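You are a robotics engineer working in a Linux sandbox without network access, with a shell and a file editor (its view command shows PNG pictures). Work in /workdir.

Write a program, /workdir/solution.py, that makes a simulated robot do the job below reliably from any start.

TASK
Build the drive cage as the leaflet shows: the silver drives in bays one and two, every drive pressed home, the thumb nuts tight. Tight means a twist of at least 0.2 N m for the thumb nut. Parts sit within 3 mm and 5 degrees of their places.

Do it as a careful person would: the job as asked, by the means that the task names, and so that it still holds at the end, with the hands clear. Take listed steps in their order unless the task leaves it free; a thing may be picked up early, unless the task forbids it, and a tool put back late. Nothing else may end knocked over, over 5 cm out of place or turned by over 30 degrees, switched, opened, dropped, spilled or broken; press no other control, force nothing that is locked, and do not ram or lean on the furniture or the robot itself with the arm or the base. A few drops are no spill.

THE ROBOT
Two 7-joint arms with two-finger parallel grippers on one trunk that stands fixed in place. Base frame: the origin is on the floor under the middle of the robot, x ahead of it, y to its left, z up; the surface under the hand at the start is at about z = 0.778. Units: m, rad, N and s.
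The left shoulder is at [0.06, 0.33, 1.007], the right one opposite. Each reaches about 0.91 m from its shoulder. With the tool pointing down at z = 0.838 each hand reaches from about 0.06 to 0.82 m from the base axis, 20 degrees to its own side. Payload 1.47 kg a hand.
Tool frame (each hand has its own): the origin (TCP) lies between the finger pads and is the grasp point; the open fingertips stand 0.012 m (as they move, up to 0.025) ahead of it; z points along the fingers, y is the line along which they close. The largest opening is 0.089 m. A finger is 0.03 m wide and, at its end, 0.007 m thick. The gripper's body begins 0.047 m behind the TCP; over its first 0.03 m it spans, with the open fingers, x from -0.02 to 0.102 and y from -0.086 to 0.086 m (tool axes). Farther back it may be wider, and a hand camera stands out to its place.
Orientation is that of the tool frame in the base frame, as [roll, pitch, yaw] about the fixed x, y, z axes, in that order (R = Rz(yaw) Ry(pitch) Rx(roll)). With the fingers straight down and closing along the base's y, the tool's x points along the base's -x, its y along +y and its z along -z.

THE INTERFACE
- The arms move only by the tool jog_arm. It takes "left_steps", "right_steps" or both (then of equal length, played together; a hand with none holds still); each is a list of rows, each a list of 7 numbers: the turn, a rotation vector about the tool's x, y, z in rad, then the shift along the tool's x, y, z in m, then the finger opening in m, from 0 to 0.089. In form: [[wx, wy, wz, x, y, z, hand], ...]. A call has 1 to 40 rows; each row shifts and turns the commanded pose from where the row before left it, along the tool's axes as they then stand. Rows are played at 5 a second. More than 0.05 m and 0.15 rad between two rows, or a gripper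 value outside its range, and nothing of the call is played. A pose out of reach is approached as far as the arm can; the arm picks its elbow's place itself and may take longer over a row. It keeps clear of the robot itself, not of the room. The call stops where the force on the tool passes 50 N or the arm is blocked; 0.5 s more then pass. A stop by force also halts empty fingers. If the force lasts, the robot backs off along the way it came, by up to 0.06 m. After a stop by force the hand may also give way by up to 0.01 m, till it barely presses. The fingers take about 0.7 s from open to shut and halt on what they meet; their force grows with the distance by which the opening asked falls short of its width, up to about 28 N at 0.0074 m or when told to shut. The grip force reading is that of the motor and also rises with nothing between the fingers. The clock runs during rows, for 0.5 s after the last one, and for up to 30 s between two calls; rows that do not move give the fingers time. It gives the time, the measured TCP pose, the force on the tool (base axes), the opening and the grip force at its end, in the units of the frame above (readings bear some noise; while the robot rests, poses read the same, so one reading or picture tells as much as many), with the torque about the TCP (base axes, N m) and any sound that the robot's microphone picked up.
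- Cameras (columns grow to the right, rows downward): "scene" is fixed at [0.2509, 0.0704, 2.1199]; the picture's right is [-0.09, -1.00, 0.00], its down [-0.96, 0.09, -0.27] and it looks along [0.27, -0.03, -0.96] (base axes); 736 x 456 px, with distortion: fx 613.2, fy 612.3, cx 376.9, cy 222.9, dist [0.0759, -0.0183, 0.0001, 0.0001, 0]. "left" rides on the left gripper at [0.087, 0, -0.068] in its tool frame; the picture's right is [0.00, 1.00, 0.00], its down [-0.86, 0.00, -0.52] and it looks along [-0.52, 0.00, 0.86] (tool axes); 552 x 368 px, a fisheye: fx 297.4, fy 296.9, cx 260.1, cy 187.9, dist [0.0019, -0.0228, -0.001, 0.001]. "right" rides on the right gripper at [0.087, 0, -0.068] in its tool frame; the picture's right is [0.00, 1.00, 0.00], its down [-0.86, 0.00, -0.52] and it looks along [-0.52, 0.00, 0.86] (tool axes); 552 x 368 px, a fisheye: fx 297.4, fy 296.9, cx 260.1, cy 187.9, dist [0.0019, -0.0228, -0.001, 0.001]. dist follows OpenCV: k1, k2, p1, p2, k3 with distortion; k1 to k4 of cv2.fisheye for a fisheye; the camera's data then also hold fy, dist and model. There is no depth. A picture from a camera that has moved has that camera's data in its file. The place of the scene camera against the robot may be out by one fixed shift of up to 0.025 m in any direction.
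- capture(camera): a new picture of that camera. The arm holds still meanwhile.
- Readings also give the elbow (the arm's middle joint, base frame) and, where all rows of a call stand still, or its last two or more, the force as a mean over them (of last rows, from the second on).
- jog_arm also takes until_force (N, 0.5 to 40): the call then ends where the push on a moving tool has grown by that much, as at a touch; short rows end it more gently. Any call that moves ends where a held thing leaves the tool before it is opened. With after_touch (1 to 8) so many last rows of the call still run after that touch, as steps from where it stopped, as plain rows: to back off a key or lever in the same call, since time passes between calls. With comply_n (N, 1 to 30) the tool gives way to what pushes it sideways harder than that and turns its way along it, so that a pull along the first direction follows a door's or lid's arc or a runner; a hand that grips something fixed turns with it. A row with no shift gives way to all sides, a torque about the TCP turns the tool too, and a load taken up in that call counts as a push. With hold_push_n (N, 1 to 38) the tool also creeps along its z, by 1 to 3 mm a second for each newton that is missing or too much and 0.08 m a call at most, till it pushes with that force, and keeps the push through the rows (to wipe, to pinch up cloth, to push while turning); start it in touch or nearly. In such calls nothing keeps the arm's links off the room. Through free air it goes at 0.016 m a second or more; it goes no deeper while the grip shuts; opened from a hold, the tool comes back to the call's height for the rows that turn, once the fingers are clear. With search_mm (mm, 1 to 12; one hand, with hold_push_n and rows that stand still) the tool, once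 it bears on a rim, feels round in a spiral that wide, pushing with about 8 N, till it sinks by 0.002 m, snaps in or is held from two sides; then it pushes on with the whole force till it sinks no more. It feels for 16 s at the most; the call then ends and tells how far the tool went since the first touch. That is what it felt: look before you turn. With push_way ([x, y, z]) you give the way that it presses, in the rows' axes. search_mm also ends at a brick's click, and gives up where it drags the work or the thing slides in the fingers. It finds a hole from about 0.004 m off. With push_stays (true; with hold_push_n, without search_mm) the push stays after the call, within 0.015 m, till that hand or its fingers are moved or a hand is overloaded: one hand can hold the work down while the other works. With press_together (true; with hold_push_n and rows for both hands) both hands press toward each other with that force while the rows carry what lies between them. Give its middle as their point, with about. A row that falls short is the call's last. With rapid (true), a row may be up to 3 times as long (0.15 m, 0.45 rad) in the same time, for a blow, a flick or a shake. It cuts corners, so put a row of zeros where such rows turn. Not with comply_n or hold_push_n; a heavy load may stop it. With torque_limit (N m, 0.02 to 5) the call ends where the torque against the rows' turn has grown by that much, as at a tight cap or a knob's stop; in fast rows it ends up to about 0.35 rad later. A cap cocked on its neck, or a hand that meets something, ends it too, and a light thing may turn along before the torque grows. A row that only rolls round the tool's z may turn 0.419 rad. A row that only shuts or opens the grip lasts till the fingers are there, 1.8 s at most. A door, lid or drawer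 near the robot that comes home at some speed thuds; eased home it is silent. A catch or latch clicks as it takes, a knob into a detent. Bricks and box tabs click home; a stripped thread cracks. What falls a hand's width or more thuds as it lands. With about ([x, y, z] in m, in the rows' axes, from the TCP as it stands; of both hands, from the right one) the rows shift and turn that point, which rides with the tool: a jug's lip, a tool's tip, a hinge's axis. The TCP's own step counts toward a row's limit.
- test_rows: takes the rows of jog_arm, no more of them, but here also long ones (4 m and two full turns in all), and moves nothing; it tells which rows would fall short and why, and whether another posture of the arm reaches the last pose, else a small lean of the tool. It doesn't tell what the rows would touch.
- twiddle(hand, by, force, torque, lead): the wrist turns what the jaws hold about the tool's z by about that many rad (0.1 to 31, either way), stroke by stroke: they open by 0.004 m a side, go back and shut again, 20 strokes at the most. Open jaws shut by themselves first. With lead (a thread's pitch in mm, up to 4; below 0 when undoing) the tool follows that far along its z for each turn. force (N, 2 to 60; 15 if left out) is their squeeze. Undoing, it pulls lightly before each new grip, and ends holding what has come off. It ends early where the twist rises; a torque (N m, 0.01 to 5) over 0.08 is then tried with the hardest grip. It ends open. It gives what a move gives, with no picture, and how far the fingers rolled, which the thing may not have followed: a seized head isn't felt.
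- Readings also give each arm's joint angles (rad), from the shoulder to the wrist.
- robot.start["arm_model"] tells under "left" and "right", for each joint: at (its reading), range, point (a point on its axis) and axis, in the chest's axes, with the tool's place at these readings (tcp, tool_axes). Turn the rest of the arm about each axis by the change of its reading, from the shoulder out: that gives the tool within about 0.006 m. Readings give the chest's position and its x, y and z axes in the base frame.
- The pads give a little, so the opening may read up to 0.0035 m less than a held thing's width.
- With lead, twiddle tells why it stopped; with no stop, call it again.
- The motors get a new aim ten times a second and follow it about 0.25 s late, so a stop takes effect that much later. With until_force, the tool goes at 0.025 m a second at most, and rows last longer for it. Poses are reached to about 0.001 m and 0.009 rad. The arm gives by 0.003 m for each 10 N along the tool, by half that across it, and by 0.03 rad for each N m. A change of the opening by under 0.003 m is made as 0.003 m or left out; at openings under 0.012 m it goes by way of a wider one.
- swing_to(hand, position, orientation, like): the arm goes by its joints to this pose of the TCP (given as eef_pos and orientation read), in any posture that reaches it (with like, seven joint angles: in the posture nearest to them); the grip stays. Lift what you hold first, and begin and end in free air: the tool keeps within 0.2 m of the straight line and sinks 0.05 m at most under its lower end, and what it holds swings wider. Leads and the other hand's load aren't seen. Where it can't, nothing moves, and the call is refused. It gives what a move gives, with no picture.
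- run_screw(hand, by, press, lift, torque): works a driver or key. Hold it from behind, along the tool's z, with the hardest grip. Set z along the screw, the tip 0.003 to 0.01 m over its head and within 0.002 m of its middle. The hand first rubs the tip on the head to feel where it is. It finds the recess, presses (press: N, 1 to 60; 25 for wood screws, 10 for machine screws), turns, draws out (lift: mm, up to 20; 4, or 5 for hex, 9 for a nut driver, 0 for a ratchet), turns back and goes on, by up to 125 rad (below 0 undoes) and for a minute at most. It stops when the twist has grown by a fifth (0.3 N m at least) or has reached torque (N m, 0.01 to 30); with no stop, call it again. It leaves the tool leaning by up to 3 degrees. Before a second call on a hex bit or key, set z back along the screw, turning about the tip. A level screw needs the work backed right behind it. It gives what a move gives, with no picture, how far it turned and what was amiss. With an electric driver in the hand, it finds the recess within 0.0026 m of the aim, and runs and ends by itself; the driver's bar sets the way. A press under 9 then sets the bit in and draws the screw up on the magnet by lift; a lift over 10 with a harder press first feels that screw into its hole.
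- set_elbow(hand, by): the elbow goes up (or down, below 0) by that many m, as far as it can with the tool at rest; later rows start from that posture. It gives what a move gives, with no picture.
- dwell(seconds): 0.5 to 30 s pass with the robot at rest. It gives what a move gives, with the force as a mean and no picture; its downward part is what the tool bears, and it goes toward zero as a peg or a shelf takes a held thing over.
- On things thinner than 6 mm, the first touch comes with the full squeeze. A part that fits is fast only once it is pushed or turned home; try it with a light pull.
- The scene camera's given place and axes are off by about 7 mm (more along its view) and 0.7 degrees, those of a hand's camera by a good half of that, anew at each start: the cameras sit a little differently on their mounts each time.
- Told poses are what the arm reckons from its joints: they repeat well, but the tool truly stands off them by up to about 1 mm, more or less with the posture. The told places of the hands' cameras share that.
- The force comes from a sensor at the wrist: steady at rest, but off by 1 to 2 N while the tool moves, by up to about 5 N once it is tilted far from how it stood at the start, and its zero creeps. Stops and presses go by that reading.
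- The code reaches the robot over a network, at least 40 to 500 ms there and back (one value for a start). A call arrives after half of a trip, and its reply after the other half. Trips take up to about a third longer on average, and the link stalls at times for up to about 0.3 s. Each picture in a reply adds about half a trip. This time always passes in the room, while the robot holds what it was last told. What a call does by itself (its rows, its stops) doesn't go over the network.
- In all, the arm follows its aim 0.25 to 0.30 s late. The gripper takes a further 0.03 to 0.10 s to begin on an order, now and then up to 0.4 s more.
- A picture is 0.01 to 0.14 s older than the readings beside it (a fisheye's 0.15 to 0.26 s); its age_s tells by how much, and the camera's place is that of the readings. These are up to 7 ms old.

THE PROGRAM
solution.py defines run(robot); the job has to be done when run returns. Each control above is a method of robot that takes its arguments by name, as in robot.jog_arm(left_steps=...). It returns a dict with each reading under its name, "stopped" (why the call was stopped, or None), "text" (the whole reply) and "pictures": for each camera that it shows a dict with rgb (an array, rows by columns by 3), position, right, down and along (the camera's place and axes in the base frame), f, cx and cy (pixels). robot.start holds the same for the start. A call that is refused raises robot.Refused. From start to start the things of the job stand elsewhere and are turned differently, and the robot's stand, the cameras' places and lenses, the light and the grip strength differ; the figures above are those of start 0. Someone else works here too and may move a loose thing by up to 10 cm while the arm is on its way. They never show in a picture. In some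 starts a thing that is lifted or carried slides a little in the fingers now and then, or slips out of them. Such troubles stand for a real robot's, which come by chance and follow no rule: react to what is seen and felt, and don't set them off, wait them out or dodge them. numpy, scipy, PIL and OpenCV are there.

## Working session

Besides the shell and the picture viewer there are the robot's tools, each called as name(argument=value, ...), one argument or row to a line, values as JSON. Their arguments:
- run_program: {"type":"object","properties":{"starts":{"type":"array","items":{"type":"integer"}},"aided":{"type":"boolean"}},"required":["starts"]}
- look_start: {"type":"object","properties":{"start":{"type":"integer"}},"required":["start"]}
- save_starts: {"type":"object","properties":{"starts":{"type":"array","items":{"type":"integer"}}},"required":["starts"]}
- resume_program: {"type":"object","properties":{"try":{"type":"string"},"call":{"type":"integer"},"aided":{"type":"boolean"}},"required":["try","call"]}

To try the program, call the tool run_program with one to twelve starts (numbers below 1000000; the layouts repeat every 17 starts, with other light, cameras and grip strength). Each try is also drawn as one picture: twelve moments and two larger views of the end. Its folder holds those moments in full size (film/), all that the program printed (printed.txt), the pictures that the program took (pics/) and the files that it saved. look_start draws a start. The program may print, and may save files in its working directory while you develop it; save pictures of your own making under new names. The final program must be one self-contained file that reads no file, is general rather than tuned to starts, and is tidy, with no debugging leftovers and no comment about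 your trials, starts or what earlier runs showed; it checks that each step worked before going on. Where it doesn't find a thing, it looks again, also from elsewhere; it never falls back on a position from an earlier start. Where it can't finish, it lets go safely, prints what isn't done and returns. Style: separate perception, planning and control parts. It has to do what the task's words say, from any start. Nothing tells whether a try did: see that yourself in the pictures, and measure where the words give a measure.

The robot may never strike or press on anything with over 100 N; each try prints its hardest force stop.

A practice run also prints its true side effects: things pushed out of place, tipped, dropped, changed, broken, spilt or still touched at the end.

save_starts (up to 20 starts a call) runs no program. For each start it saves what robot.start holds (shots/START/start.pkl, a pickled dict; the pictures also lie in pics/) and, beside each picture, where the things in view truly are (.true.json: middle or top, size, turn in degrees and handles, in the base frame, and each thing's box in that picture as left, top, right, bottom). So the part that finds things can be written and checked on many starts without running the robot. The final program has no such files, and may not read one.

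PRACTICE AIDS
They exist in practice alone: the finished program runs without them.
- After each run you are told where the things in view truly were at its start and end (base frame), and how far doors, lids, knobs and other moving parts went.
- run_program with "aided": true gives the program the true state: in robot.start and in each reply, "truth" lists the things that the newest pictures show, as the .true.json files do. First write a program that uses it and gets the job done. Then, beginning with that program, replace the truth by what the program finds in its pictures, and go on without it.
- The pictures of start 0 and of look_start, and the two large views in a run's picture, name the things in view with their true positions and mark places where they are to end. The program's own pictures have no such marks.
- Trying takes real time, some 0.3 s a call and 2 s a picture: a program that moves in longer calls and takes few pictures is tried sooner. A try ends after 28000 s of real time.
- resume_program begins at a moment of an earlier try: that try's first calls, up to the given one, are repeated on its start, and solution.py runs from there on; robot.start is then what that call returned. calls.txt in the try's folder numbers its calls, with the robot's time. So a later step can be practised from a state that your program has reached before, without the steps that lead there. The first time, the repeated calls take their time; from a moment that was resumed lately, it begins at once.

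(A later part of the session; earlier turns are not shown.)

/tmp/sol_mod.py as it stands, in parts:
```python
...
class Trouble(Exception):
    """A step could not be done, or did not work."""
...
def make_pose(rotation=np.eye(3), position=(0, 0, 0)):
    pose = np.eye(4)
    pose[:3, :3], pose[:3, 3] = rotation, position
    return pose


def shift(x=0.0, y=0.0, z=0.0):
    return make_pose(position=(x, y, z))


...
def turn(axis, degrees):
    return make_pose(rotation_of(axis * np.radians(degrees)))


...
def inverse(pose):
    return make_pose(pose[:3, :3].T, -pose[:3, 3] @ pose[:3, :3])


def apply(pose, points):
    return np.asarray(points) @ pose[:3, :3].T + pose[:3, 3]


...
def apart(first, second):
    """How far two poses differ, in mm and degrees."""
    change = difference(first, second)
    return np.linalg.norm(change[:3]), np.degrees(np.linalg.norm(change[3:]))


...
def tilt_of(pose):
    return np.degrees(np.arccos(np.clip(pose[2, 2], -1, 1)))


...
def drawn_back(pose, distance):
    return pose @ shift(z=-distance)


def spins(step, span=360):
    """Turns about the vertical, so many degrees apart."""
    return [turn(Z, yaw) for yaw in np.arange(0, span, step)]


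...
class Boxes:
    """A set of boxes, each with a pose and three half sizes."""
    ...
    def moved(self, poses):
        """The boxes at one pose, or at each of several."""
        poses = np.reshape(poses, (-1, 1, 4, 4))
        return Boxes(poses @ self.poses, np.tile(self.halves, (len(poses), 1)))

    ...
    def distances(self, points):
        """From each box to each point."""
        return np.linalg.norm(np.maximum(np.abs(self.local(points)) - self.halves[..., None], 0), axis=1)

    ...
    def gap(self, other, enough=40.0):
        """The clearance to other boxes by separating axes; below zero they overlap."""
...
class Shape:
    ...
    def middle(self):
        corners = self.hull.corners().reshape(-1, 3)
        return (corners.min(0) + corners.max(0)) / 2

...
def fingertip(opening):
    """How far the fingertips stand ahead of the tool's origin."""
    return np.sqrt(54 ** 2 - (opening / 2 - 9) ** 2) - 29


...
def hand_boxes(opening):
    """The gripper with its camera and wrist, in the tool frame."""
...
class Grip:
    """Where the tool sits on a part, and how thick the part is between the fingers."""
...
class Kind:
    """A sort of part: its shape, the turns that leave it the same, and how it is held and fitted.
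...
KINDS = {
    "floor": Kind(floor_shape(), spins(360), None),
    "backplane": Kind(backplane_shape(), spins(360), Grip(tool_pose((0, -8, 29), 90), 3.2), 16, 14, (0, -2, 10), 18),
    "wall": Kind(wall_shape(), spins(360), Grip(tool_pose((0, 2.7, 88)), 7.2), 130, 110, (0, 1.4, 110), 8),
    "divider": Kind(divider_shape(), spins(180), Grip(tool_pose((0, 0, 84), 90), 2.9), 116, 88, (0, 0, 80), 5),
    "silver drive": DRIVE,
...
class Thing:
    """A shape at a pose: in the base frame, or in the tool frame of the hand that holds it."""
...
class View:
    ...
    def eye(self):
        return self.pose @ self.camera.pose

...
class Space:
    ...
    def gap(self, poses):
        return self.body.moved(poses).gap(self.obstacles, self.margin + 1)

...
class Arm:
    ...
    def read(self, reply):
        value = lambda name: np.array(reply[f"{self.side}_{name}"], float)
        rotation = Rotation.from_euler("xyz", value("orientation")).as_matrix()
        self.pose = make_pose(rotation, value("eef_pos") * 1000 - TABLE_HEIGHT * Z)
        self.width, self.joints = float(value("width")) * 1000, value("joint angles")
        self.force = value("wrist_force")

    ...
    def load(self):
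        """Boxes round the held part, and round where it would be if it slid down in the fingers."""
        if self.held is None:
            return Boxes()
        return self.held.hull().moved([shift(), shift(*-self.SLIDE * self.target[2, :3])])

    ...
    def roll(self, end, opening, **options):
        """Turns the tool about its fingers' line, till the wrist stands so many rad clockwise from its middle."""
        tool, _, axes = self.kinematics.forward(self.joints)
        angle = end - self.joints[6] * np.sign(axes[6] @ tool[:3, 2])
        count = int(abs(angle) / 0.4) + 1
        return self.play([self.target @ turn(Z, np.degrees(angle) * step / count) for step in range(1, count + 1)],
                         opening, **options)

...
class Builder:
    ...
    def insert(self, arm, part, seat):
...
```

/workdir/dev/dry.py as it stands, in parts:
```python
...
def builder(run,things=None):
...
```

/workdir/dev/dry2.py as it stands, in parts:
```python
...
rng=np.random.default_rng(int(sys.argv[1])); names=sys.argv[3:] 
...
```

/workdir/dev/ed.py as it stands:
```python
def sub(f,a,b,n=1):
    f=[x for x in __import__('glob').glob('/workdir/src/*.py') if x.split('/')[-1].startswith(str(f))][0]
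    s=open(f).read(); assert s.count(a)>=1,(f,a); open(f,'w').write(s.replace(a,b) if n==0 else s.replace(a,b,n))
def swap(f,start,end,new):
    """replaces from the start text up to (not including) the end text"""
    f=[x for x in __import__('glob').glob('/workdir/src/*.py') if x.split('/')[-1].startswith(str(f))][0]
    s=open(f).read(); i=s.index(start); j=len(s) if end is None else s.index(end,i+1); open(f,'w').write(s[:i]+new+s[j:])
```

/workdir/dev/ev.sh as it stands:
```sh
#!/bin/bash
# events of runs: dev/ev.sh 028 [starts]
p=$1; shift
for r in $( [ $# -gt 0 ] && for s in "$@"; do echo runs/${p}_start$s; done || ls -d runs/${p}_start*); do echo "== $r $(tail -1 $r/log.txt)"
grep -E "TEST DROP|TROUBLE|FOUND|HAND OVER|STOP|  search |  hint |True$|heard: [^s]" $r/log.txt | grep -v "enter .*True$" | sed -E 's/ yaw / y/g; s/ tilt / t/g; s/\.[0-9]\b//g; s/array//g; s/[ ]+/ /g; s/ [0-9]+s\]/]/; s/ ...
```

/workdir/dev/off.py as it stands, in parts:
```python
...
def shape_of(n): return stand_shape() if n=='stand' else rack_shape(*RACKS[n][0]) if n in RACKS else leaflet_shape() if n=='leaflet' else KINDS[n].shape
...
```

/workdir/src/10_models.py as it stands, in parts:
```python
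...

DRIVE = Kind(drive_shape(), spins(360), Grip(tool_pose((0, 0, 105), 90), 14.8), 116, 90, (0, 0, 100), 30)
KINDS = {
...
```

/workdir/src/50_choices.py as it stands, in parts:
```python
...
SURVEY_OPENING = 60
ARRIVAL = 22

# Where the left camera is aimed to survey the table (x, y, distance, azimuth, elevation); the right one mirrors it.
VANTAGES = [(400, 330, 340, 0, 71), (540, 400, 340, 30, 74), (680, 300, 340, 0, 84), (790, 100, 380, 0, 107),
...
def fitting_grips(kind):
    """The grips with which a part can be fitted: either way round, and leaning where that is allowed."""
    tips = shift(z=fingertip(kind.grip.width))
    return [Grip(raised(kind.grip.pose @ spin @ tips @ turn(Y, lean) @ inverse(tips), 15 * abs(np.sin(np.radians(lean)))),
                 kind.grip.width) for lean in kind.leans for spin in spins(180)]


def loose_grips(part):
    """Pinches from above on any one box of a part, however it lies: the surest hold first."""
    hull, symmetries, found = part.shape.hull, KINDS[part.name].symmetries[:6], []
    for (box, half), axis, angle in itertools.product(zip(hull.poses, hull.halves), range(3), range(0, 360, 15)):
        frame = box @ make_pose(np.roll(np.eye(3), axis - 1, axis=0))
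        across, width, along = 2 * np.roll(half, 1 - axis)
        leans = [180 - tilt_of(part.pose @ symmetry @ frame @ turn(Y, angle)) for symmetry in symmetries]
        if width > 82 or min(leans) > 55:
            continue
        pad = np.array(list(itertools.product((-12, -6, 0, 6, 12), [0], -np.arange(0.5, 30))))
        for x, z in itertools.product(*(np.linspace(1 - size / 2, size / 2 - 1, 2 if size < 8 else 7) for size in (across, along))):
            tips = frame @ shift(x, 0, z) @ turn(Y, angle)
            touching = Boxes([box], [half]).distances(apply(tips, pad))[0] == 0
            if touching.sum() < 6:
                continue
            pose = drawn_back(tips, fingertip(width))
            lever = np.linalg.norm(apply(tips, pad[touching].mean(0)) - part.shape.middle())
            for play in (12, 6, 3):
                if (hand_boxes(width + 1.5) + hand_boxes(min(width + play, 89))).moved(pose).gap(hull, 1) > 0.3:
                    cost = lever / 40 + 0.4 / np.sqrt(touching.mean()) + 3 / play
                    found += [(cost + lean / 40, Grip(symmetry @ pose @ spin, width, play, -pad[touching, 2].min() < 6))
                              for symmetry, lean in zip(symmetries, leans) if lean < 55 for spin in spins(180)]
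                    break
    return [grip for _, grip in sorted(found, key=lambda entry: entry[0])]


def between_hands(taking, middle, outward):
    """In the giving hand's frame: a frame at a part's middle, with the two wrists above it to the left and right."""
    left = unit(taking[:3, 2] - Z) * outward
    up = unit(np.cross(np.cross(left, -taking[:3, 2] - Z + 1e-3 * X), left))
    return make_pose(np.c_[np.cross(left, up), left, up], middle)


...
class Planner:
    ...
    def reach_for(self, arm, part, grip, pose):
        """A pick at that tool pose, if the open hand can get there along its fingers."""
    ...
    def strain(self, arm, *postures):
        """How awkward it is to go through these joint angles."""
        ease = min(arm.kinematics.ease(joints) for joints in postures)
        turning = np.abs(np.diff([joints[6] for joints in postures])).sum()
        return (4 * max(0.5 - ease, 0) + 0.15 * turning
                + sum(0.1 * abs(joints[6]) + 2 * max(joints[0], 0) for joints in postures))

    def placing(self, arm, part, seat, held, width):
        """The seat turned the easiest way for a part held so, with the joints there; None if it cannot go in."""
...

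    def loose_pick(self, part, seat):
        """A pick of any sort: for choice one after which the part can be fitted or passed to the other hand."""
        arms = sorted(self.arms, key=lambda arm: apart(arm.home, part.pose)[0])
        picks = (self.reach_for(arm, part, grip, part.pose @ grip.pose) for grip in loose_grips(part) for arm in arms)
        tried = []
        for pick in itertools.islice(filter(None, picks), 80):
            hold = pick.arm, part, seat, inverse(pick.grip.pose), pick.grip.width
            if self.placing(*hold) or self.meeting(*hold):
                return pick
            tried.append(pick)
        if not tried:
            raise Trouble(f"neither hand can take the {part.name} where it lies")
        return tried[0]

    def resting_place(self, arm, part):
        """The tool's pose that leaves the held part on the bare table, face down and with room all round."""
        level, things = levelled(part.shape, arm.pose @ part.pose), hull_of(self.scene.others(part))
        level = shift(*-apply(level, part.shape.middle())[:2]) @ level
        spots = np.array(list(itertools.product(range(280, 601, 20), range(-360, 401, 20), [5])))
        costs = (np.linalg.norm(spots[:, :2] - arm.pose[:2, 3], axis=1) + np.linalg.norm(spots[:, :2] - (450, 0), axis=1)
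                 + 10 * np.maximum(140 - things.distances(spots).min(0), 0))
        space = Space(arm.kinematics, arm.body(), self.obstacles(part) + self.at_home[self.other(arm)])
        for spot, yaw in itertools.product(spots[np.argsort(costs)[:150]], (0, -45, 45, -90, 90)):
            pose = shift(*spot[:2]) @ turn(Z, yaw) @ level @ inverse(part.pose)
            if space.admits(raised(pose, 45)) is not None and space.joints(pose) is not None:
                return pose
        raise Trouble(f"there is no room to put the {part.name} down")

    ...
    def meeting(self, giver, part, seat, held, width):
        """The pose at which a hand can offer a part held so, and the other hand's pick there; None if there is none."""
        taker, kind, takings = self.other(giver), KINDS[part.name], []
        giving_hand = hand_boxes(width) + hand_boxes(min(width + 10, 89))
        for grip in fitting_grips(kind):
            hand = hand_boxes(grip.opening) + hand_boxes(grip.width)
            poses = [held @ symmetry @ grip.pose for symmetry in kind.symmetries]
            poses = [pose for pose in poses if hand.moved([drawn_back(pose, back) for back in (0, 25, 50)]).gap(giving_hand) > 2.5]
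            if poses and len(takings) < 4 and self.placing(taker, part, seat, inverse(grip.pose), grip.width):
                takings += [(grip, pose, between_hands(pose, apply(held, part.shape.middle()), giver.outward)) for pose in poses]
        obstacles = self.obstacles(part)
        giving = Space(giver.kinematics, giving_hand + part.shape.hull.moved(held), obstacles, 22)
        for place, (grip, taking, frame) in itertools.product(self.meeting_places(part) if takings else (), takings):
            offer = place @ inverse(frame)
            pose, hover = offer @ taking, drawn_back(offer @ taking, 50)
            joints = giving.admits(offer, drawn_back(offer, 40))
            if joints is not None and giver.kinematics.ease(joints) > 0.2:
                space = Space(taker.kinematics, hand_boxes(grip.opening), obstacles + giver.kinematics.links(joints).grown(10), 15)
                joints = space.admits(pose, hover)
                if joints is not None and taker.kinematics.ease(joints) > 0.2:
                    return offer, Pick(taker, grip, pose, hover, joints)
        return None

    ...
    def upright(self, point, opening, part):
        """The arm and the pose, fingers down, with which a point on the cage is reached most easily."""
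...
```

run_program(
  starts=[73,74,72,58,59,63,66,67],
  aided=true,
)

```text
start 73: the program ran to its end; ended at 1875 s after 917 calls; force stops 0; side effects: none; picture: runs/037_start73/film.png
truly, at the start (base frame, m): cage floor middle [0.446, 0.1, 0.843], turned 171.0 degrees; backplane middle [0.712, 0.097, 0.793], turned -95.0 degrees; grooved wall middle [0.654, -0.095, 0.837], turned -90.0 degrees; grooved wall middle [0.706, -0.095, 0.837], turned 90.0 degrees; divider middle [0.54, 0.435, 0.822], turned -90.0 degrees; divider middle [0.54, 0.399, 0.822], turned -90.0 degrees; divider middle [0.54, 0.363, 0.822], turned -90.0 degrees; divider middle [0.54, 0.327, 0.822], turned -90.0 degrees; divider middle [0.54, 0.291, 0.822], turned -90.0 degrees; divider middle [0.54, 0.255, 0.822], turned -90.0 degrees; cage cover middle [0.472, -0.083, 0.792], turned -98.0 degrees; flash drive middle [0.665, 0.299, 0.832], turned -90.0 degrees; flash drive middle [0.665, 0.437, 0.832], turned -90.0 degrees; disk drive middle [0.665, 0.253, 0.832], turned -90.0 degrees; disk drive middle [0.665, 0.345, 0.832], turned -90.0 degrees; disk drive middle [0.665, 0.391, 0.832], turned -90.0 degrees
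truly, at the end (base frame, m): cage floor middle [0.366, 0.132, 0.843], turned -87.0 degrees; backplane middle [0.366, 0.132, 0.793], turned -87.0 degrees; grooved wall middle [0.408, 0.134, 0.839], turned 93.0 degrees; grooved wall middle [0.323, 0.129, 0.839], turned -87.0 degrees; divider middle [0.369, 0.081, 0.838], turned -87.0 degrees; divider middle [0.363, 0.182, 0.838], turned -87.0 degrees; cage cover middle [0.366, 0.132, 0.908], turned -87.0 degrees; flash drive middle [0.364, 0.172, 0.843], turned -87.0 degrees; flash drive middle [0.365, 0.152, 0.843], turned -88.0 degrees; disk drive middle [0.366, 0.132, 0.843], turned -87.0 degrees; disk drive middle [0.367, 0.112, 0.843], turned -87.0 degrees; disk drive middle [0.368, 0.092, 0.843], turned -87.0 degrees; thumb nut middle [0.327, 0.064, 0.904], turned 97.0 degrees; thumb nut middle [0.32, 0.195, 0.904], turned 104.0 degrees; thumb nut middle [0.411, 0.069, 0.904], turned 96.0 degrees; thumb nut middle [0.404, 0.2, 0.904], turned 145.0 degrees
Trying again: the divider slipped out of the left hand.
The cage is built, with its drives pressed home and its nuts tight.

start 74: the program ran to its end; ended at 1720 s after 821 calls; force stops 0; side effects: none; picture: runs/037_start74/film.png
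truly, at the start (base frame, m): cage floor middle [0.39, 0.059, 0.843], turned 96.0 degrees; backplane middle [0.655, 0.06, 0.793], turned -90.0 degrees; grooved wall middle [0.604, -0.145, 0.837], turned -90.0 degrees; grooved wall middle [0.656, -0.145, 0.837], turned 90.0 degrees; divider middle [0.49, 0.385, 0.822], turned -90.0 degrees; divider middle [0.49, 0.349, 0.822], turned -90.0 degrees; divider middle [0.49, 0.313, 0.822], turned -90.0 degrees; divider middle [0.49, 0.277, 0.822], turned -90.0 degrees; divider middle [0.49, 0.241, 0.822], turned -90.0 degrees; divider middle [0.49, 0.205, 0.822], turned -90.0 degrees; cage cover middle [0.426, -0.133, 0.792], turned -2.0 degrees; flash drive middle [0.615, 0.249, 0.832], turned -90.0 degrees; flash drive middle [0.615, 0.387, 0.832], turned -90.0 degrees; disk drive middle [0.615, 0.203, 0.832], turned -90.0 degrees; disk drive middle [0.615, 0.295, 0.832], turned -90.0 degrees; disk drive middle [0.615, 0.341, 0.832], turned -90.0 degrees
truly, at the end (base frame, m): cage floor middle [0.419, 0.048, 0.843], turned -91.0 degrees; backplane middle [0.419, 0.047, 0.793], turned -91.0 degrees; grooved wall middle [0.462, 0.047, 0.839], turned 89.0 degrees; grooved wall middle [0.376, 0.049, 0.839], turned -91.0 degrees; divider middle [0.419, -0.002, 0.838], turned -91.0 degrees; divider middle [0.421, 0.098, 0.838], turned -91.0 degrees; cage cover middle [0.42, 0.048, 0.908], turned 89.0 degrees; flash drive middle [0.42, 0.087, 0.843], turned -91.0 degrees; flash drive middle [0.42, 0.067, 0.843], turned -91.0 degrees; disk drive middle [0.419, 0.047, 0.843], turned -91.0 degrees; disk drive middle [0.419, 0.027, 0.843], turned -91.0 degrees; disk drive middle [0.419, 0.007, 0.843], turned -91.0 degrees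; thumb nut middle [0.46, -0.019, 0.904], turned 102.0 degrees; thumb nut middle [0.378, 0.114, 0.904], turned 53.0 degrees; thumb nut middle [0.462, 0.113, 0.904], turned -168.0 degrees; thumb nut middle [0.376, -0.018, 0.904], turned 114.0 degrees
The cage is built, with its drives pressed home and its nuts tight.

start 72: the program ran to its end; ended at 2077 s after 834 calls; force stops 0; side effects: none; picture: runs/037_start72/film.png
truly, at the start (base frame, m): cage floor middle [0.506, 0.078, 0.843], turned 6.0 degrees; backplane middle [0.66, 0.049, 0.793], turned -79.0 degrees; grooved wall middle [0.604, -0.145, 0.837], turned -90.0 degrees; grooved wall middle [0.656, -0.145, 0.837], turned 90.0 degrees; divider middle [0.49, 0.385, 0.822], turned -90.0 degrees; divider middle [0.49, 0.349, 0.822], turned -90.0 degrees; divider middle [0.49, 0.313, 0.822], turned -90.0 degrees; divider middle [0.49, 0.277, 0.822], turned -90.0 degrees; divider middle [0.49, 0.241, 0.822], turned -90.0 degrees; divider middle [0.49, 0.205, 0.822], turned -90.0 degrees; cage cover middle [0.504, -0.192, 0.792], turned -81.0 degrees; flash drive middle [0.615, 0.249, 0.832], turned -90.0 degrees; flash drive middle [0.615, 0.387, 0.832], turned -90.0 degrees; disk drive middle [0.615, 0.203, 0.832], turned -90.0 degrees; disk drive middle [0.615, 0.295, 0.832], turned -90.0 degrees; disk drive middle [0.615, 0.341, 0.832], turned -90.0 degrees
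truly, at the end (base frame, m): cage floor middle [0.362, 0.016, 0.843], turned -89.0 degrees; backplane middle [0.362, 0.015, 0.793], turned -89.0 degrees; grooved wall middle [0.405, 0.017, 0.839], turned 91.0 degrees; grooved wall middle [0.32, 0.015, 0.839], turned -89.0 degrees; divider middle [0.363, -0.034, 0.838], turned -89.0 degrees; divider middle [0.362, 0.066, 0.838], turned -89.0 degrees; cage cover middle [0.362, 0.016, 0.908], turned -90.0 degrees; flash drive middle [0.362, 0.055, 0.843], turned -89.0 degrees; flash drive middle [0.362, 0.035, 0.843], turned -90.0 degrees; disk drive middle [0.362, 0.015, 0.843], turned -89.0 degrees; disk drive middle [0.363, -0.005, 0.843], turned -89.0 degrees; disk drive middle [0.363, -0.025, 0.843], turned -89.0 degrees; thumb nut middle [0.32, 0.081, 0.904], turned 90.0 degrees; thumb nut middle [0.403, 0.082, 0.904], turned -25.0 degrees; thumb nut middle [0.321, -0.051, 0.904], turned 162.0 degrees; thumb nut middle [0.405, -0.05, 0.904], turned 76.0 degrees
The cage is built, with its drives pressed home and its nuts tight.

start 58: the program ran to its end; ended at 1937 s after 916 calls; force stops 0; side effects: none; picture: runs/037_start58/film.png
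truly, at the start (base frame, m): cage floor middle [0.469, 0.056, 0.843], turned 4.0 degrees; backplane middle [0.652, 0.024, 0.793], turned -85.0 degrees; grooved wall middle [0.604, -0.195, 0.837], turned -90.0 degrees; grooved wall middle [0.656, -0.195, 0.837], turned 90.0 degrees; divider middle [0.49, 0.335, 0.822], turned -90.0 degrees; divider middle [0.49, 0.299, 0.822], turned -90.0 degrees; divider middle [0.49, 0.263, 0.822], turned -90.0 degrees; divider middle [0.49, 0.227, 0.822], turned -90.0 degrees; divider middle [0.49, 0.191, 0.822], turned -90.0 degrees; divider middle [0.49, 0.155, 0.822], turned -90.0 degrees; cage cover middle [0.353, -0.216, 0.792], turned 133.0 degrees; flash drive middle [0.615, 0.199, 0.832], turned -90.0 degrees; flash drive middle [0.615, 0.337, 0.832], turned -90.0 degrees; disk drive middle [0.615, 0.153, 0.832], turned -90.0 degrees; disk drive middle [0.615, 0.245, 0.832], turned -90.0 degrees; disk drive middle [0.615, 0.291, 0.832], turned -90.0 degrees
truly, at the end (base frame, m): cage floor middle [0.33, 0.18, 0.843], turned -88.0 degrees; backplane middle [0.33, 0.18, 0.793], turned -88.0 degrees; grooved wall middle [0.373, 0.181, 0.839], turned 92.0 degrees; grooved wall middle [0.288, 0.179, 0.839], turned -88.0 degrees; divider middle [0.332, 0.13, 0.838], turned -88.0 degrees; cage cover middle [0.33, 0.18, 0.908], turned 92.0 degrees; flash drive middle [0.329, 0.22, 0.843], turned -88.0 degrees; flash drive middle [0.33, 0.2, 0.843], turned -88.0 degrees; disk drive middle [0.33, 0.18, 0.843], turned -87.0 degrees; disk drive middle [0.331, 0.16, 0.843], turned -89.0 degrees; disk drive middle [0.332, 0.14, 0.843], turned -88.0 degrees; thumb nut middle [0.287, 0.245, 0.904], turned -114.0 degrees;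 thumb nut middle [0.374, 0.115, 0.904], turned 94.0 degrees; thumb nut middle [0.37, 0.247, 0.904], turned 108.0 degrees; thumb nut middle [0.29, 0.113, 0.904], turned -51.0 degrees
Trying again: the nut is not where it was.
The cage is built, with its drives pressed home and its nuts tight.

start 59: the program ran to its end; ended at 1726 s after 818 calls; force stops 0; side effects: none; picture: runs/037_start59/film.png
truly, at the start (base frame, m): cage floor middle [0.488, 0.025, 0.843], turned -71.0 degrees; backplane middle [0.655, 0.003, 0.793], turned -92.0 degrees; grooved wall middle [0.604, -0.195, 0.837], turned -90.0 degrees; grooved wall middle [0.656, -0.195, 0.837], turned 90.0 degrees; divider middle [0.49, 0.335, 0.822], turned -90.0 degrees; divider middle [0.49, 0.299, 0.822], turned -90.0 degrees; divider middle [0.49, 0.263, 0.822], turned -90.0 degrees; divider middle [0.49, 0.227, 0.822], turned -90.0 degrees; divider middle [0.49, 0.191, 0.822], turned -90.0 degrees; divider middle [0.49, 0.155, 0.822], turned -90.0 degrees; cage cover middle [0.346, -0.159, 0.792], turned 8.0 degrees; flash drive middle [0.615, 0.199, 0.832], turned -90.0 degrees; flash drive middle [0.615, 0.337, 0.832], turned -90.0 degrees; disk drive middle [0.615, 0.153, 0.832], turned -90.0 degrees; disk drive middle [0.615, 0.245, 0.832], turned -90.0 degrees; disk drive middle [0.615, 0.291, 0.832], turned -90.0 degrees
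truly, at the end (base frame, m): cage floor middle [0.329, 0.03, 0.843], turned -86.0 degrees; backplane middle [0.329, 0.03, 0.793], turned -86.0 degrees; grooved wall middle [0.371, 0.033, 0.839], turned 94.0 degrees; grooved wall middle [0.286, 0.028, 0.839], turned -86.0 degrees; divider middle [0.333, -0.019, 0.838], turned -86.0 degrees; divider middle [0.326, 0.081, 0.838], turned -86.0 degrees; cage cover middle [0.329, 0.03, 0.908], turned 94.0 degrees; flash drive middle [0.326, 0.07, 0.843], turned -86.0 degrees; flash drive middle [0.328, 0.05, 0.843], turned -86.0 degrees; disk drive middle [0.329, 0.03, 0.843], turned -86.0 degrees; disk drive middle [0.33, 0.01, 0.843], turned -87.0 degrees; disk drive middle [0.332, -0.01, 0.843], turned -86.0 degrees; thumb nut middle [0.375, -0.033, 0.904], turned -91.0 degrees; thumb nut middle [0.283, 0.093, 0.904], turned 60.0 degrees; thumb nut middle [0.291, -0.038, 0.904], turned -86.0 degrees; thumb nut middle [0.366, 0.099, 0.904], turned -12.0 degrees
The cage is built, with its drives pressed home and its nuts tight.

start 63: the program ran to its end; ended at 1760 s after 778 calls; force stops 0; side effects: none; picture: runs/037_start63/film.png
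truly, at the start (base frame, m): cage floor middle [0.481, -0.031, 0.843], turned 91.0 degrees; backplane middle [0.705, -0.04, 0.793], turned -90.0 degrees; grooved wall middle [0.654, -0.245, 0.837], turned -90.0 degrees; grooved wall middle [0.706, -0.245, 0.837], turned 90.0 degrees; divider middle [0.54, 0.285, 0.822], turned -90.0 degrees; divider middle [0.54, 0.249, 0.822], turned -90.0 degrees; divider middle [0.54, 0.213, 0.822], turned -90.0 degrees; divider middle [0.54, 0.177, 0.822], turned -90.0 degrees; divider middle [0.54, 0.141, 0.822], turned -90.0 degrees; divider middle [0.54, 0.105, 0.822], turned -90.0 degrees; cage cover middle [0.473, -0.281, 0.792], turned 137.0 degrees; flash drive middle [0.665, 0.149, 0.832], turned -90.0 degrees; flash drive middle [0.665, 0.287, 0.832], turned -90.0 degrees; disk drive middle [0.665, 0.103, 0.832], turned -90.0 degrees; disk drive middle [0.665, 0.195, 0.832], turned -90.0 degrees; disk drive middle [0.665, 0.241, 0.832], turned -90.0 degrees
truly, at the end (base frame, m): cage floor middle [0.439, -0.062, 0.843], turned -89.0 degrees; backplane middle [0.439, -0.062, 0.793], turned -89.0 degrees; grooved wall middle [0.481, -0.06, 0.839], turned 91.0 degrees; grooved wall middle [0.396, -0.062, 0.839], turned -89.0 degrees; divider middle [0.439, -0.111, 0.838], turned -89.0 degrees; divider middle [0.437, -0.011, 0.838], turned -89.0 degrees; cage cover middle [0.438, -0.061, 0.908], turned -89.0 degrees; flash drive middle [0.438, -0.022, 0.843], turned -88.0 degrees; flash drive middle [0.439, -0.042, 0.843], turned -88.0 degrees; disk drive middle [0.439, -0.062, 0.843], turned -88.0 degrees; disk drive middle [0.44, -0.082, 0.843], turned -89.0 degrees; disk drive middle [0.44, -0.102, 0.843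], turned -89.0 degrees; thumb nut middle [0.482, -0.127, 0.904], turned 68.0 degrees; thumb nut middle [0.398, -0.129, 0.904], turned -112.0 degrees; thumb nut middle [0.479, 0.005, 0.904], turned 156.0 degrees; thumb nut middle [0.395, 0.003, 0.904], turned 86.0 degrees
The cage is built, with its drives pressed home and its nuts tight.

start 66: the program ran to its end; ended at 1861 s after 816 calls; force stops 0; side effects: none; picture: runs/037_start66/film.png
truly, at the start (base frame, m): cage floor middle [0.537, 0.009, 0.843], turned 44.0 degrees; backplane middle [0.699, 0.002, 0.793], turned -93.0 degrees; grooved wall middle [0.654, -0.195, 0.837], turned -90.0 degrees; grooved wall middle [0.706, -0.195, 0.837], turned 90.0 degrees; divider middle [0.54, 0.335, 0.822], turned -90.0 degrees; divider middle [0.54, 0.299, 0.822], turned -90.0 degrees; divider middle [0.54, 0.263, 0.822], turned -90.0 degrees; divider middle [0.54, 0.227, 0.822], turned -90.0 degrees; divider middle [0.54, 0.191, 0.822], turned -90.0 degrees; divider middle [0.54, 0.155, 0.822], turned -90.0 degrees; cage cover middle [0.554, -0.186, 0.792], turned -88.0 degrees; flash drive middle [0.665, 0.199, 0.832], turned -90.0 degrees; flash drive middle [0.665, 0.337, 0.832], turned -90.0 degrees; disk drive middle [0.665, 0.153, 0.832], turned -90.0 degrees; disk drive middle [0.665, 0.245, 0.832], turned -90.0 degrees; disk drive middle [0.665, 0.291, 0.832], turned -90.0 degrees
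truly, at the end (base frame, m): cage floor middle [0.359, 0.027, 0.843], turned -89.0 degrees; backplane middle [0.36, 0.026, 0.793], turned -89.0 degrees; grooved wall middle [0.402, 0.028, 0.839], turned 91.0 degrees; grooved wall middle [0.317, 0.026, 0.839], turned -89.0 degrees; divider middle [0.361, -0.023, 0.838], turned -89.0 degrees; divider middle [0.359, 0.077, 0.838], turned -89.0 degrees; cage cover middle [0.36, 0.027, 0.908], turned -89.0 degrees; flash drive middle [0.359, 0.066, 0.843], turned -89.0 degrees; flash drive middle [0.359, 0.046, 0.843], turned -89.0 degrees; disk drive middle [0.36, 0.026, 0.843], turned -90.0 degrees; disk drive middle [0.36, 0.006, 0.843], turned -89.0 degrees; disk drive middle [0.361, -0.014, 0.843], turned -88.0 degrees; thumb nut middle [0.316, 0.092, 0.904], turned 51.0 degrees; thumb nut middle [0.319, -0.04, 0.904], turned -8.0 degrees; thumb nut middle [0.403, -0.038, 0.904], turned -76.0 degrees; thumb nut middle [0.4, 0.094, 0.904], turned -83.0 degrees
The cage is built, with its drives pressed home and its nuts tight.

start 67: the program ran to its end; ended at 2880 s after 1013 calls; force stops 0; side effects: none; picture: runs/037_start67/film.png
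truly, at the start (base frame, m): cage floor middle [0.507, 0.015, 0.843], turned -46.0 degrees; backplane middle [0.754, 0.006, 0.793], turned -82.0 degrees; grooved wall middle [0.704, -0.195, 0.837], turned -90.0 degrees; grooved wall middle [0.756, -0.195, 0.837], turned 90.0 degrees; divider middle [0.59, 0.335, 0.822], turned -90.0 degrees; divider middle [0.59, 0.299, 0.822], turned -90.0 degrees; divider middle [0.59, 0.263, 0.822], turned -90.0 degrees; divider middle [0.59, 0.227, 0.822], turned -90.0 degrees; divider middle [0.59, 0.191, 0.822], turned -90.0 degrees; divider middle [0.59, 0.155, 0.822], turned -90.0 degrees; cage cover middle [0.573, -0.213, 0.792], turned -97.0 degrees; flash drive middle [0.715, 0.199, 0.832], turned -90.0 degrees; flash drive middle [0.715, 0.337, 0.832], turned -90.0 degrees; disk drive middle [0.715, 0.153, 0.832], turned -90.0 degrees; disk drive middle [0.715, 0.245, 0.832], turned -90.0 degrees; disk drive middle [0.715, 0.291, 0.832], turned -90.0 degrees
truly, at the end (base frame, m): 
Trying again: the divider slipped out of the left hand.
Trying again: the divider slipped out of the left hand.
Trying again: the divider slipped out of the left hand.
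Trying again: the nut slipped out of the right hand.
Trying again: the nut had to be put down.
Trying again: the nut had to be put down.
Trying again: the nut had to be put down.
Trying again: the nut had to be put down.
Trying again: the nut had to be put down.
Stopping: no further try is left. Not fitted: nut (3).
```

```bash
cd /workdir; dev/ev.sh 037 67 | grep -v "torque\|lower divider"; for s in 73 74 72 58 59 63 66 67; do echo $s $(grep -c " sync" runs/037_start$s/log.txt) $(grep -c " resync" runs/037_start$s/log.txt) $(grep -c "straighten" runs/037_start$s/log.txt) $(grep -c "elbow" runs/037_start$s/log.txt) $(grep -c "swing err" runs/037_start$s/log.txt) search $(grep -c " search" runs/037_start$s/log.txt) $(tail -1 runs/037_start$s/log.txt); done
```

```text
== runs/037_start67 [1013 2880s] real 2335 cpu 137
[106] lower wall 127 108 [ 0 -0 -0] True
[107] search 47
[135] lower wall 130 108 [0 0 0. ] True
[136] search 50
[204] heard: thud
[204] STOP stopped in row 21 (left hand): the held thing left the tool; the commanded pose is now the measured one
[204] TROUBLE the divider slipped out of the left hand
[249] hint divider (469,11,79) y-88 t2 0.14
[249] search 216 (637,11,1) y165 t90 0.71
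[249] FOUND divider (637,11,1) y178 t90 ( ([638, 51, 1]),  (([638., 52., 1.]), 90, 90))
[249] PART divider right (638,51,17) y-90 t180 76 88 True
[252] at [-0. 0 4] True
[255] HAND OVER (350,193,104) y-90 t155 (350,239,108) y0 t115
[353] STOP stopped in row 7 (left hand): the held thing left the tool; the commanded pose is now the measured one
[353] TROUBLE the divider slipped out of the left hand
[389] hint divider (590,334,3) y89 t0 0.58
[389] FOUND divider (590,334,3) y89 t0 ( ([590, 334, 43]),  (([591., 335., 44.]), -90, 0))
[401] STOP stopped in row 11 (left hand): the held thing left the tool; the commanded pose is now the measured one
[401] TROUBLE the divider slipped out of the left hand
[450] hint divider (464,-48,41) y-96 t0 0.14
[450] search 216 (347,72,1) y-140 t90 0.73
[450] FOUND divider (347,72,1) y-139 t90 ( ([348. , 112, 1]),  (([348., 113., 1.]), 90, 90))
[450] PART divider left (348,112,17) y-90 t180 76 88 True
[456] at [ 0 -1 2] True
[459] HAND OVER (350,211,151) y90 t135 (350,168,171) y-0 t135
[677] lower nut 124 125 [-1 0. -0] True
[741] heard: thud
[741] STOP stopped in row 22 (right hand): the held thing left the tool; the commanded pose is now the measured one
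[741] TROUBLE the nut slipped out of the right hand
[778] hint nut (510,65,117) y-86 t7 0.11
[778] search 216 (637,-14,12) y62 t179 0.65
[778] FOUND nut (637,-14,12) y62 t179 ( ([637, -14, 3]),  None)
[790] TROUBLE the nut had to be put down
[831] hint nut (539,-220,12) y-134 t178 0.66
[831] FOUND nut (539,-220,12) y-134 t178 ( ([ 539, -219, 4]),  None)
[842] TROUBLE the nut had to be put down
[885] hint nut (539,-219,12) y-130 t179 0.64
[885] FOUND nut (539,-219,12) y-130 t179 ( ([ 540. , -219, 4]),  None)
[897] TROUBLE the nut had to be put down
[937] hint nut (539,-219,12) y-139 t179 0.69
[937] FOUND nut (539,-219,12) y-139 t179 ( ([ 539, -219, 4]),  None)
[949] TROUBLE the nut had to be put down
[995] hint nut (539,-219,12) y-143 t179 0.69
[995] FOUND nut (539,-219,12) y-143 t179 ( ([ 539, -219, 4]),  None)
[1006] TROUBLE the nut had to be put down
73 20 6 99 0 0 search 7 [917 1875s] real 1928 cpu 111
74 20 6 58 0 0 search 4 [821 1720s] real 1815 cpu 73
72 21 6 77 0 0 search 0 [834 2077s] real 2008 cpu 70
58 15 7 89 0 0 search 5 [916 1937s] real 1983 cpu 78
59 12 7 67 0 0 search 3 [818 1726s] real 1785 cpu 76
63 23 7 41 0 0 search 4 [778 1760s] real 1885 cpu 72
66 20 7 67 0 0 search 5 [816 1861s] real 1991 cpu 70
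67 25 7 91 1 0 search 5 [1013 2880s] real 2335 cpu 137
```

```bash
cd /workdir; cat dev/dry2.py; sed -n 1,148p src/10_models.py
```

```text
"""dry run of the recovery for parts lying at random"""
import sys; sys.path.insert(0,'/workdir/dev')
from dry import *
rng=np.random.default_rng(int(sys.argv[1])); names=sys.argv[3:] 
for it in range(int(sys.argv[2])):
    run=rng.choice(sorted(glob.glob('runs/02[45]_start*'))); L=[]; M.log=lambda *a:L.append(a); M.print=lambda *a:0
    B=builder(run); sc=B.scene; sc.cage.pose=B.planner.site()
    k=rng.choice([i for i,(n,_) in enumerate(LEAFLET) if not names or n.split()[-1] in names]); near=lambda n:min(sc.named(n),key=lambda p:apart(p.pose,sc.cage.pose)[0])
    for n,seat in LEAFLET[:k]: sc.absorb(near(n),seat)
    n,seat=LEAFLET[k]; part=near(n); a,b=part.pose[:2,3].copy(),sc.cage.pose[:2,3]
    S=stances(part.shape,(0,90),[0],180)
    if n in('cover','backplane','nut'): S=[s for s in S if abs(s[2,2])>0.9]
    if n in('wall','divider'): S=[s for s in S if abs(s[2,1 if n=='wall' else 0])>0.9]
    while True:
        p=turn(Z,rng.uniform(0,360))@S[rng.integers(len(S))]; m=apply(p,part.shape.middle())
        p=shift(*(a+(b-a)*rng.uniform()+rng.normal(0,50,2)-m[:2]))@p
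        if part.shape.hull.moved(p).gap(hull_of(sc.others(part)))>1: break
    part.pose=p; t=time.time()
    try: B.fit(part,seat); r='ok'
    except Trouble as e: r=str(e)
    print(run[9:],n,p[2,:3].round(),apply(p,part.shape.middle()).round(),'gap %.0f'%part.shape.hull.moved(p).gap(hull_of(sc.others(part))),r,'%.0fs'%(time.time()-t),[' '.join(map(str,a[2:])) for a in L if a[0]=='PART'],[a[1:] for a in L if a[0]=='HAND OVER'],flush=True)


# ----------------------------------------------------------------------------
# Models: what the parts, the racks and the gripper measure
# ----------------------------------------------------------------------------

class Shape:
    """Boxes that fill it, boxes that enclose it, and samples along the edges that show in a picture.

    A sample holds a point, its tangent, the normals of the two faces that meet there,
    and a radius if it stands for the outline of a round post.
    """

    def __init__(self, spacing=6.0):
        self.spacing = spacing
        self.boxes = self.hull = Boxes()
        self.samples = np.zeros((0, 13))

    def solid(self, *spans, rounding=0.0):
        self.hull += Boxes.spanning(spans)
        self.boxes += Boxes.spanning(spans).grown(-rounding * (X + Y))

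    def line(self, start, end, face, other_face=None, radius=0.0):
        start, end = np.array(start, float), np.array(end, float)
        count = max(1, round(np.linalg.norm(end - start) / self.spacing))
        points = start + (np.arange(count)[:, None] + 0.5) / count * (end - start)
        rest = np.r_[unit(end - start), face, face if other_face is None else other_face, radius]
        self.samples = np.r_[self.samples, np.c_[points, np.tile(rest, (count, 1))]]

    def block(self, *spans, hidden=(), corner=0.0):
        """A solid box with its edges, but for those along the hidden axes."""
        self.solid(*spans)
        spans = np.sort(np.array(spans, float), axis=1)
        for along, i, j in itertools.product(range(3), (0, 1), (0, 1)):
            first, second = (along + 1) % 3, (along + 2) % 3
            ends = np.zeros((2, 3))
            ends[:, along] = spans[along] + [corner, -corner]
            ends[:, first], ends[:, second] = spans[first, i], spans[second, j]
            if along not in hidden and ends[1, along] - ends[0, along] > 2.5:
                self.line(*ends, np.eye(3)[first] * (2 * i - 1), np.eye(3)[second] * (2 * j - 1))

    def plate(self, x, y, thickness, corner=0.0):
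        self.solid((-x, x), (-y, y), (0, thickness))
        self.mark((0, 0, thickness), x * X, y * Y, Z, corner)
        self.mark((0, 0, 0), x * X, y * Y, -Z, corner)

    def mark(self, centre, across, along, face, corner=0.0):
        """A rectangle on a face, given by its two half sides."""
        for side, run in ((across, along), (along, across)):
            run = run - corner * unit(run)
            for middle in (centre + side, centre - side):
                self.line(middle - run, middle + run, face)

    def hole(self, centre, radius, axis, length):
        for face in (axis, -axis):
            self.ring(centre + face * length / 2, radius, face)

    def ring(self, centre, radius, face, rim=False):
        """A circle on a face: a hole, or with rim the end of a cylinder."""
        across = np.roll(face, 1)
        count = max(8, 4 * round(np.pi * radius / self.spacing))
        for angle in np.arange(count) * 2 * np.pi / count:
            out = across * np.cos(angle) + np.cross(face, across) * np.sin(angle)
            point, tangent = np.array(centre) + radius * out, np.cross(face, out)
            self.line(point - 0.1 * tangent, point + 0.1 * tangent, face, out if rim else face)

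    def post(self, x, y, bottom, top, radius):
        self.solid((x - radius, x + radius), (y - radius, y + radius), (bottom, top), rounding=0.3 * radius)
        for side in (-radius, radius):
            self.line((x, y, bottom + 1), (x, y, top - 1), 0 * Z, radius=side)

    def joined(self, other, pose):
        whole = Shape()
        whole.boxes, whole.hull = self.boxes + other.boxes.moved(pose), self.hull + other.hull.moved(pose)
        samples = other.samples.copy()
        samples[:, :12] = (samples[:, :12].reshape(-1, 3) @ pose[:3, :3].T).reshape(-1, 12)
        samples[:, :3] += pose[:3, 3]
        whole.samples = np.r_[self.samples, samples]
        return whole

    def middle(self):
        corners = self.hull.corners().reshape(-1, 3)
        return (corners.min(0) + corners.max(0)) / 2

    def outline(self, pose, eye):
        """The samples' points and tangents at a pose, and which of them face the eye."""
        eye = apply(inverse(pose), eye)
        points, tangents, face, other_face = (self.samples[:, i:i + 3] for i in (0, 3, 6, 9))
        radius = self.samples[:, 12:]
        sight = unit(eye - points)
        facing = np.maximum((face * sight).sum(1), (other_face * sight).sum(1)) > 0.12
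        facing = (facing | (radius[:, 0] != 0)) & (np.abs((tangents * sight).sum(1)) < 0.96)
        points = points + radius * unit(np.cross(tangents, sight))
        return apply(pose, points), tangents @ pose[:3, :3].T, facing


BAYS = (-40, -20, 0, 20, 40)
GROOVES = (-50, -30, -10, 10, 30, 50)
RODS = tuple(itertools.product((-66, 66), (-42, 42)))
ROD_TOP = 130.0


def floor_shape():
    shape = Shape()
    shape.plate(76, 58, 4.8)
    for x, y in RODS:
        shape.post(x, y, 5, 115, 2.15)
        shape.post(x, y, 115, ROD_TOP, 2.5)
    for x, y in itertools.product((-52, 52), (-22, 22)):
        shape.ring((x, y, 9.6), 4.5, Z, rim=True)
    for x in (-52, 52):
        shape.post(x, 22, 10, 16, 1.5)
    return shape


def backplane_shape():
    shape = Shape()
    shape.plate(58, 29, 1.3)
    for x in BAYS:
        shape.mark((x, -8.5, 2.2), 4.1 * X, 19 * Y, Z)
        shape.mark((x, 20.5, 4.2), 3.5 * X, 4.5 * Y, Z)
        shape.solid((x - 1.5, x + 1.5), (-24, 8), (1.3, 10))
    for x in (-52, 52):
        shape.hole((x, 22, 0.65), 1.85, Z, 1.3)
    return shape


def wall_shape():
    shape = Shape()
    shape.block((-59.5, 59.5), (-1, 3.8), (0, 110), hidden=(2,))
    for x in (-66, 66):
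        shape.block((x - 6.3, x + 6.3), (-6.4, 6.4), (0, 110))
        shape.hole((x, 0, 55), 2.8, Z, 110)
    for x, z, (y, face) in itertools.product(BAYS, (30, 58, 86), ((-1, -Y), (3.8, Y))):
        shape.mark((x, y, z), 3.6 * X, 10 * Z, face, corner=2.5)
    ribs = [((x - 15, x + 15), (3.8, 6.4), (14, 94)) for x in (-40, 0, 40)]
    shape.hull += Boxes.spanning(*ribs, ((-59.5, 59.5), (3.8, 6.4), (0, 14)))
    return shape


def divider_shape():
    shape = Shape(5.0)
    shape.block((-1.5, 1.5), (-38, 38), (0, 80))
    for y, z in itertools.product((-20, 0, 20), (17, 40)):
        shape.hole((0, y, z), 5.5, X, 3)
    return shape
```

```bash
cd /workdir; cat > /tmp/e.py <<'EOF'
import sys; sys.path.insert(0,'/workdir/dev')
from ed import *
sub(10,'''DRIVE = Kind(''','''# Slanting grips on a nut that lies on its top or on its rim, which leave room to get it upright.
NUT_SLANTS = [Grip(shift(z=13) @ turn(Y, 45) @ shift(15, 0, -fingertip(25)), 25),
              Grip(shift(0.5, 0, 9) @ turn(Y, 135) @ shift(z=-fingertip(25)), 25)]

DRIVE = Kind(''')
swap(50,'def loose_grips','def between_hands','''def loose_grips(part):
    """Pinches from above on any one box of a part, however it lies: the surest hold first."""
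    hull, symmetries, found = part.shape.hull, KINDS[part.name].symmetries, []
    pad = np.array(list(itertools.product((-12, -6, 0, 6, 12), [0], -np.arange(0.5, 30))))
    for (box, half), axis, angle in itertools.product(zip(hull.poses, hull.halves), range(3), range(0, 360, 15)):
        frame = box @ make_pose(np.roll(np.eye(3), axis - 1, axis=0))
        across, width, along = 2 * np.roll(half, 1 - axis)
        lean = min(180 - tilt_of(part.pose @ symmetry @ frame @ turn(Y, angle)) for symmetry in symmetries)
        if width > 82 or lean > STEEPEST:
            continue
        for x, z in itertools.product(*(np.linspace(1 - size / 2, size / 2 - 1, 2 if size < 8 else 7) for size in (across, along))):
            tips = frame @ shift(x, 0, z) @ turn(Y, angle)
            touching = Boxes([box], [half]).distances(apply(tips, pad))[0] == 0
            if touching.sum() < 6:
                continue
            pose = drawn_back(tips, fingertip(width))
            lever = np.linalg.norm(apply(tips, pad[touching].mean(0)) - part.shape.middle())
            for play in (12, 6, 3):
                if (hand_boxes(width + 1.5) + hand_boxes(min(width + play, 89))).moved(pose).gap(hull, 1) > 0.3:
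                    cost = (lever + lean) / 40 + 0.4 / np.sqrt(touching.mean()) + 3 / play
                    found += [(cost, Grip(pose @ spin, width, play, -pad[touching, 2].min() < 6)) for spin in spins(180)]
                    break
    slants = NUT_SLANTS if part.name == "nut" and tilt_of(part.pose) > 60 else []
    return slants + [grip for _, grip in sorted(found, key=lambda entry: entry[0])]


''')
sub(50,"ARRIVAL = 22\n","ARRIVAL = 22\nSTEEPEST = 55\n")
swap(50,'    def loose_pick','    def resting_place','''    def loose_picks(self, part):
        arms = sorted(self.arms, key=lambda arm: apart(arm.home, part.pose)[0])
        for grip, arm in itertools.product(loose_grips(part), arms):
            poses = [part.pose @ symmetry @ grip.pose for symmetry in KINDS[part.name].symmetries]
            picks = [self.reach_for(arm, part, grip, pose) for pose in poses if 180 - tilt_of(pose) < STEEPEST]
            if any(picks):
                yield min(filter(None, picks), key=lambda pick: self.strain(arm, pick.joints) - tilt_of(pick.pose) / 10)

    def loose_pick(self, part, seat):
        """A pick of any sort: for choice one after which the part can be fitted or passed to the other hand."""
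        tried = []
        for pick in itertools.islice(self.loose_picks(part), 80):
            hold = pick.arm, part, seat, inverse(pick.grip.pose), pick.grip.width
            if self.placing(*hold) or self.meeting(*hold):
                return pick
            tried.append(pick)
        if not tried:
            raise Trouble(f"neither hand can take the {part.name} where it lies")
        return tried[0]

''')
sub(50,'''        for grip in fitting_grips(kind):
            hand = hand_boxes(grip.opening) + hand_boxes(grip.width)
            poses = [held''','''        for grip in (Grip(drawn_back(grip.pose, short), grip.width) for short in (0, 2.5) for grip in fitting_grips(kind)):
            hand = hand_boxes(grip.opening) + hand_boxes(grip.width)
            poses = [held''')
s=open('/workdir/dev/dry2.py').read()
s=s.replace("run=rng.choice(sorted(glob.glob('runs/02[45]_start*')));","S=pickle.load(open('dev/scenes.pkl','rb')); n=rng.choice(list(S)); run=f'runs/xxx_start{n}';").replace("B=builder(run);","B=builder(run,[Thing(a,shape_of(a),p) for a,p in S[n]]);")
s=s.replace("if n in('cover','backplane','nut'): S=[s for s in S if abs(s[2,2])>0.9]","if n in('cover','backplane'): S=[s for s in S if s[2,2]<-0.9]\n    if n=='nut': S=[s for s in S if s[2,2]<0.5]")
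open('/workdir/dev/dry2.py','w').write(s)
EOF
python3 /tmp/e.py; (timeout 500 python3 dev/dry2.py 1 16 nut > /tmp/d1 2>&1 & timeout 500 python3 dev/dry2.py 2 10 backplane cover > /tmp/d2 2>&1; wait); cat /tmp/d1 /tmp/d2 | sed 's/\.0\b//g; s/ yaw / y/g; s/ tilt / t/g' | cut -c1-260
```

```text
start6 nut [0. 1. 0.] [ 443. -126.   13.] gap 40 ok 3s ['left (427.3,-134.6,29.7) y28 t135 25 37 False'] []
start9 nut [ 0.  0. -1.] [ 349. -237.    6.] gap 40 ok 4s ['right (350.7,-243.4,29.2) y108.3 t135 25 37 False'] [('(303,-174,95.2) y-118.6 t125.8', '(300.5,-129,90.8) y180 t92.2')]
start1 nut [ 0. -1. -0.] [ 247. -104.   13.] gap 40 ok 2s ['left (229.5,-107.8,29.7) y10.9 t135 25 37 False'] []
start6 nut [ 0. -1. -0.] [516. -87.  13.] gap 40 the nut had to be put down 18s ['right (516,-87,25.9) y-80.3 t180 11 23 False'] []
start5 nut [-1.  0.  0.] [ 564. -271.   13.] gap 40 ok 3s ['right (546.5,-266.6,29.7) y-14.6 t135 25 37 False'] []
start14 nut [ 0.  0. -1.] [ 532. -135.    6.] gap 40 ok 3s ['right (536.4,-141.3,29.2) y123.6 t135 25 37 False'] [('(550,-24.6,137.4) y-90 t112.5', '(550,19.4,148) y180 t112.5')]
start7 nut [-1.  0.  0.] [251. 168.  13.] gap 8 ok 4s ['left (239.3,154,29.7) y50.2 t135 25 37 False'] []
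start1 nut [-1.  0.  0.] [468.  76.  13.] gap 7 ok 2s ['right (482.4,64.9,29.7) y142.1 t135 25 37 False'] []
start5 nut [ 0.  0. -1.] [415. -70.   6.] gap 40 ok 3s ['right (418,-75.8,29.2) y119.2 t135 25 37 False'] [('(500,-74,96) y-90 t132.5', '(500,-29,90.9) y-0 t92.5')]
start4 nut [ 0. -1. -0.] [ 507. -138.   13.] gap 40 ok 2s ['right (495.6,-152.6,29.7) y52.7 t135 25 37 False'] []
start1 nut [ 0.  0. -1.] [477.  33.   6.] gap 14 ok 4s ['right (481.2,27.9,29.2) y132.2 t135 25 37 False'] [('(438,-220.8,96) y-120 t132.5', '(460.5,-181.8,90.9) y-30 t92.5')]
start0 nut [0. 1. 0.] [ 547. -265.   13.] gap 40 ok 2s ['right (546.5,-282.8,29.7) y88.6 t135 25 37 False'] []
start9 nut [0. 1. 0.] [ 560. -268.   13.] gap 27 the nut had to be put down 19s ['right (560.4,-267.9,25.9) y-85.3 t180 11 23 False'] []
start2 nut [-1.  0.  0.] [448.  -2.  13.] gap 40 the nut had to be put down 18s ['right (448,-2.1,25.9) y-105.9 t180 11 23 False'] []
start0 nut [ 0. -1. -0.] [348. -78.  13.] gap 40 ok 3s ['right (342.2,-94.8,29.7) y71.4 t135 25 37 False'] []
start5 nut [ 0.  0. -1.] [483.  98.   6.] gap 40 ok 4s ['left (483.7,105.4,29.2) y-97.3 t135 25 37 False'] [('(500,-26,96) y90 t132.5', '(500,-71,90.9) y-0 t92.5')]
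Traceback (most recent call last):
  File "/workdir/dev/dry2.py", line 3, in <module>
    from dry import *
  File "/workdir/dev/dry.py", line 3, in <module>
    from off import *
  File "/workdir/dev/off.py", line 7, in <module>
    np.set_printoptions(precision=2,suppress=True,linewidth=200)
    ^^
NameError: name 'np' is not defined
```

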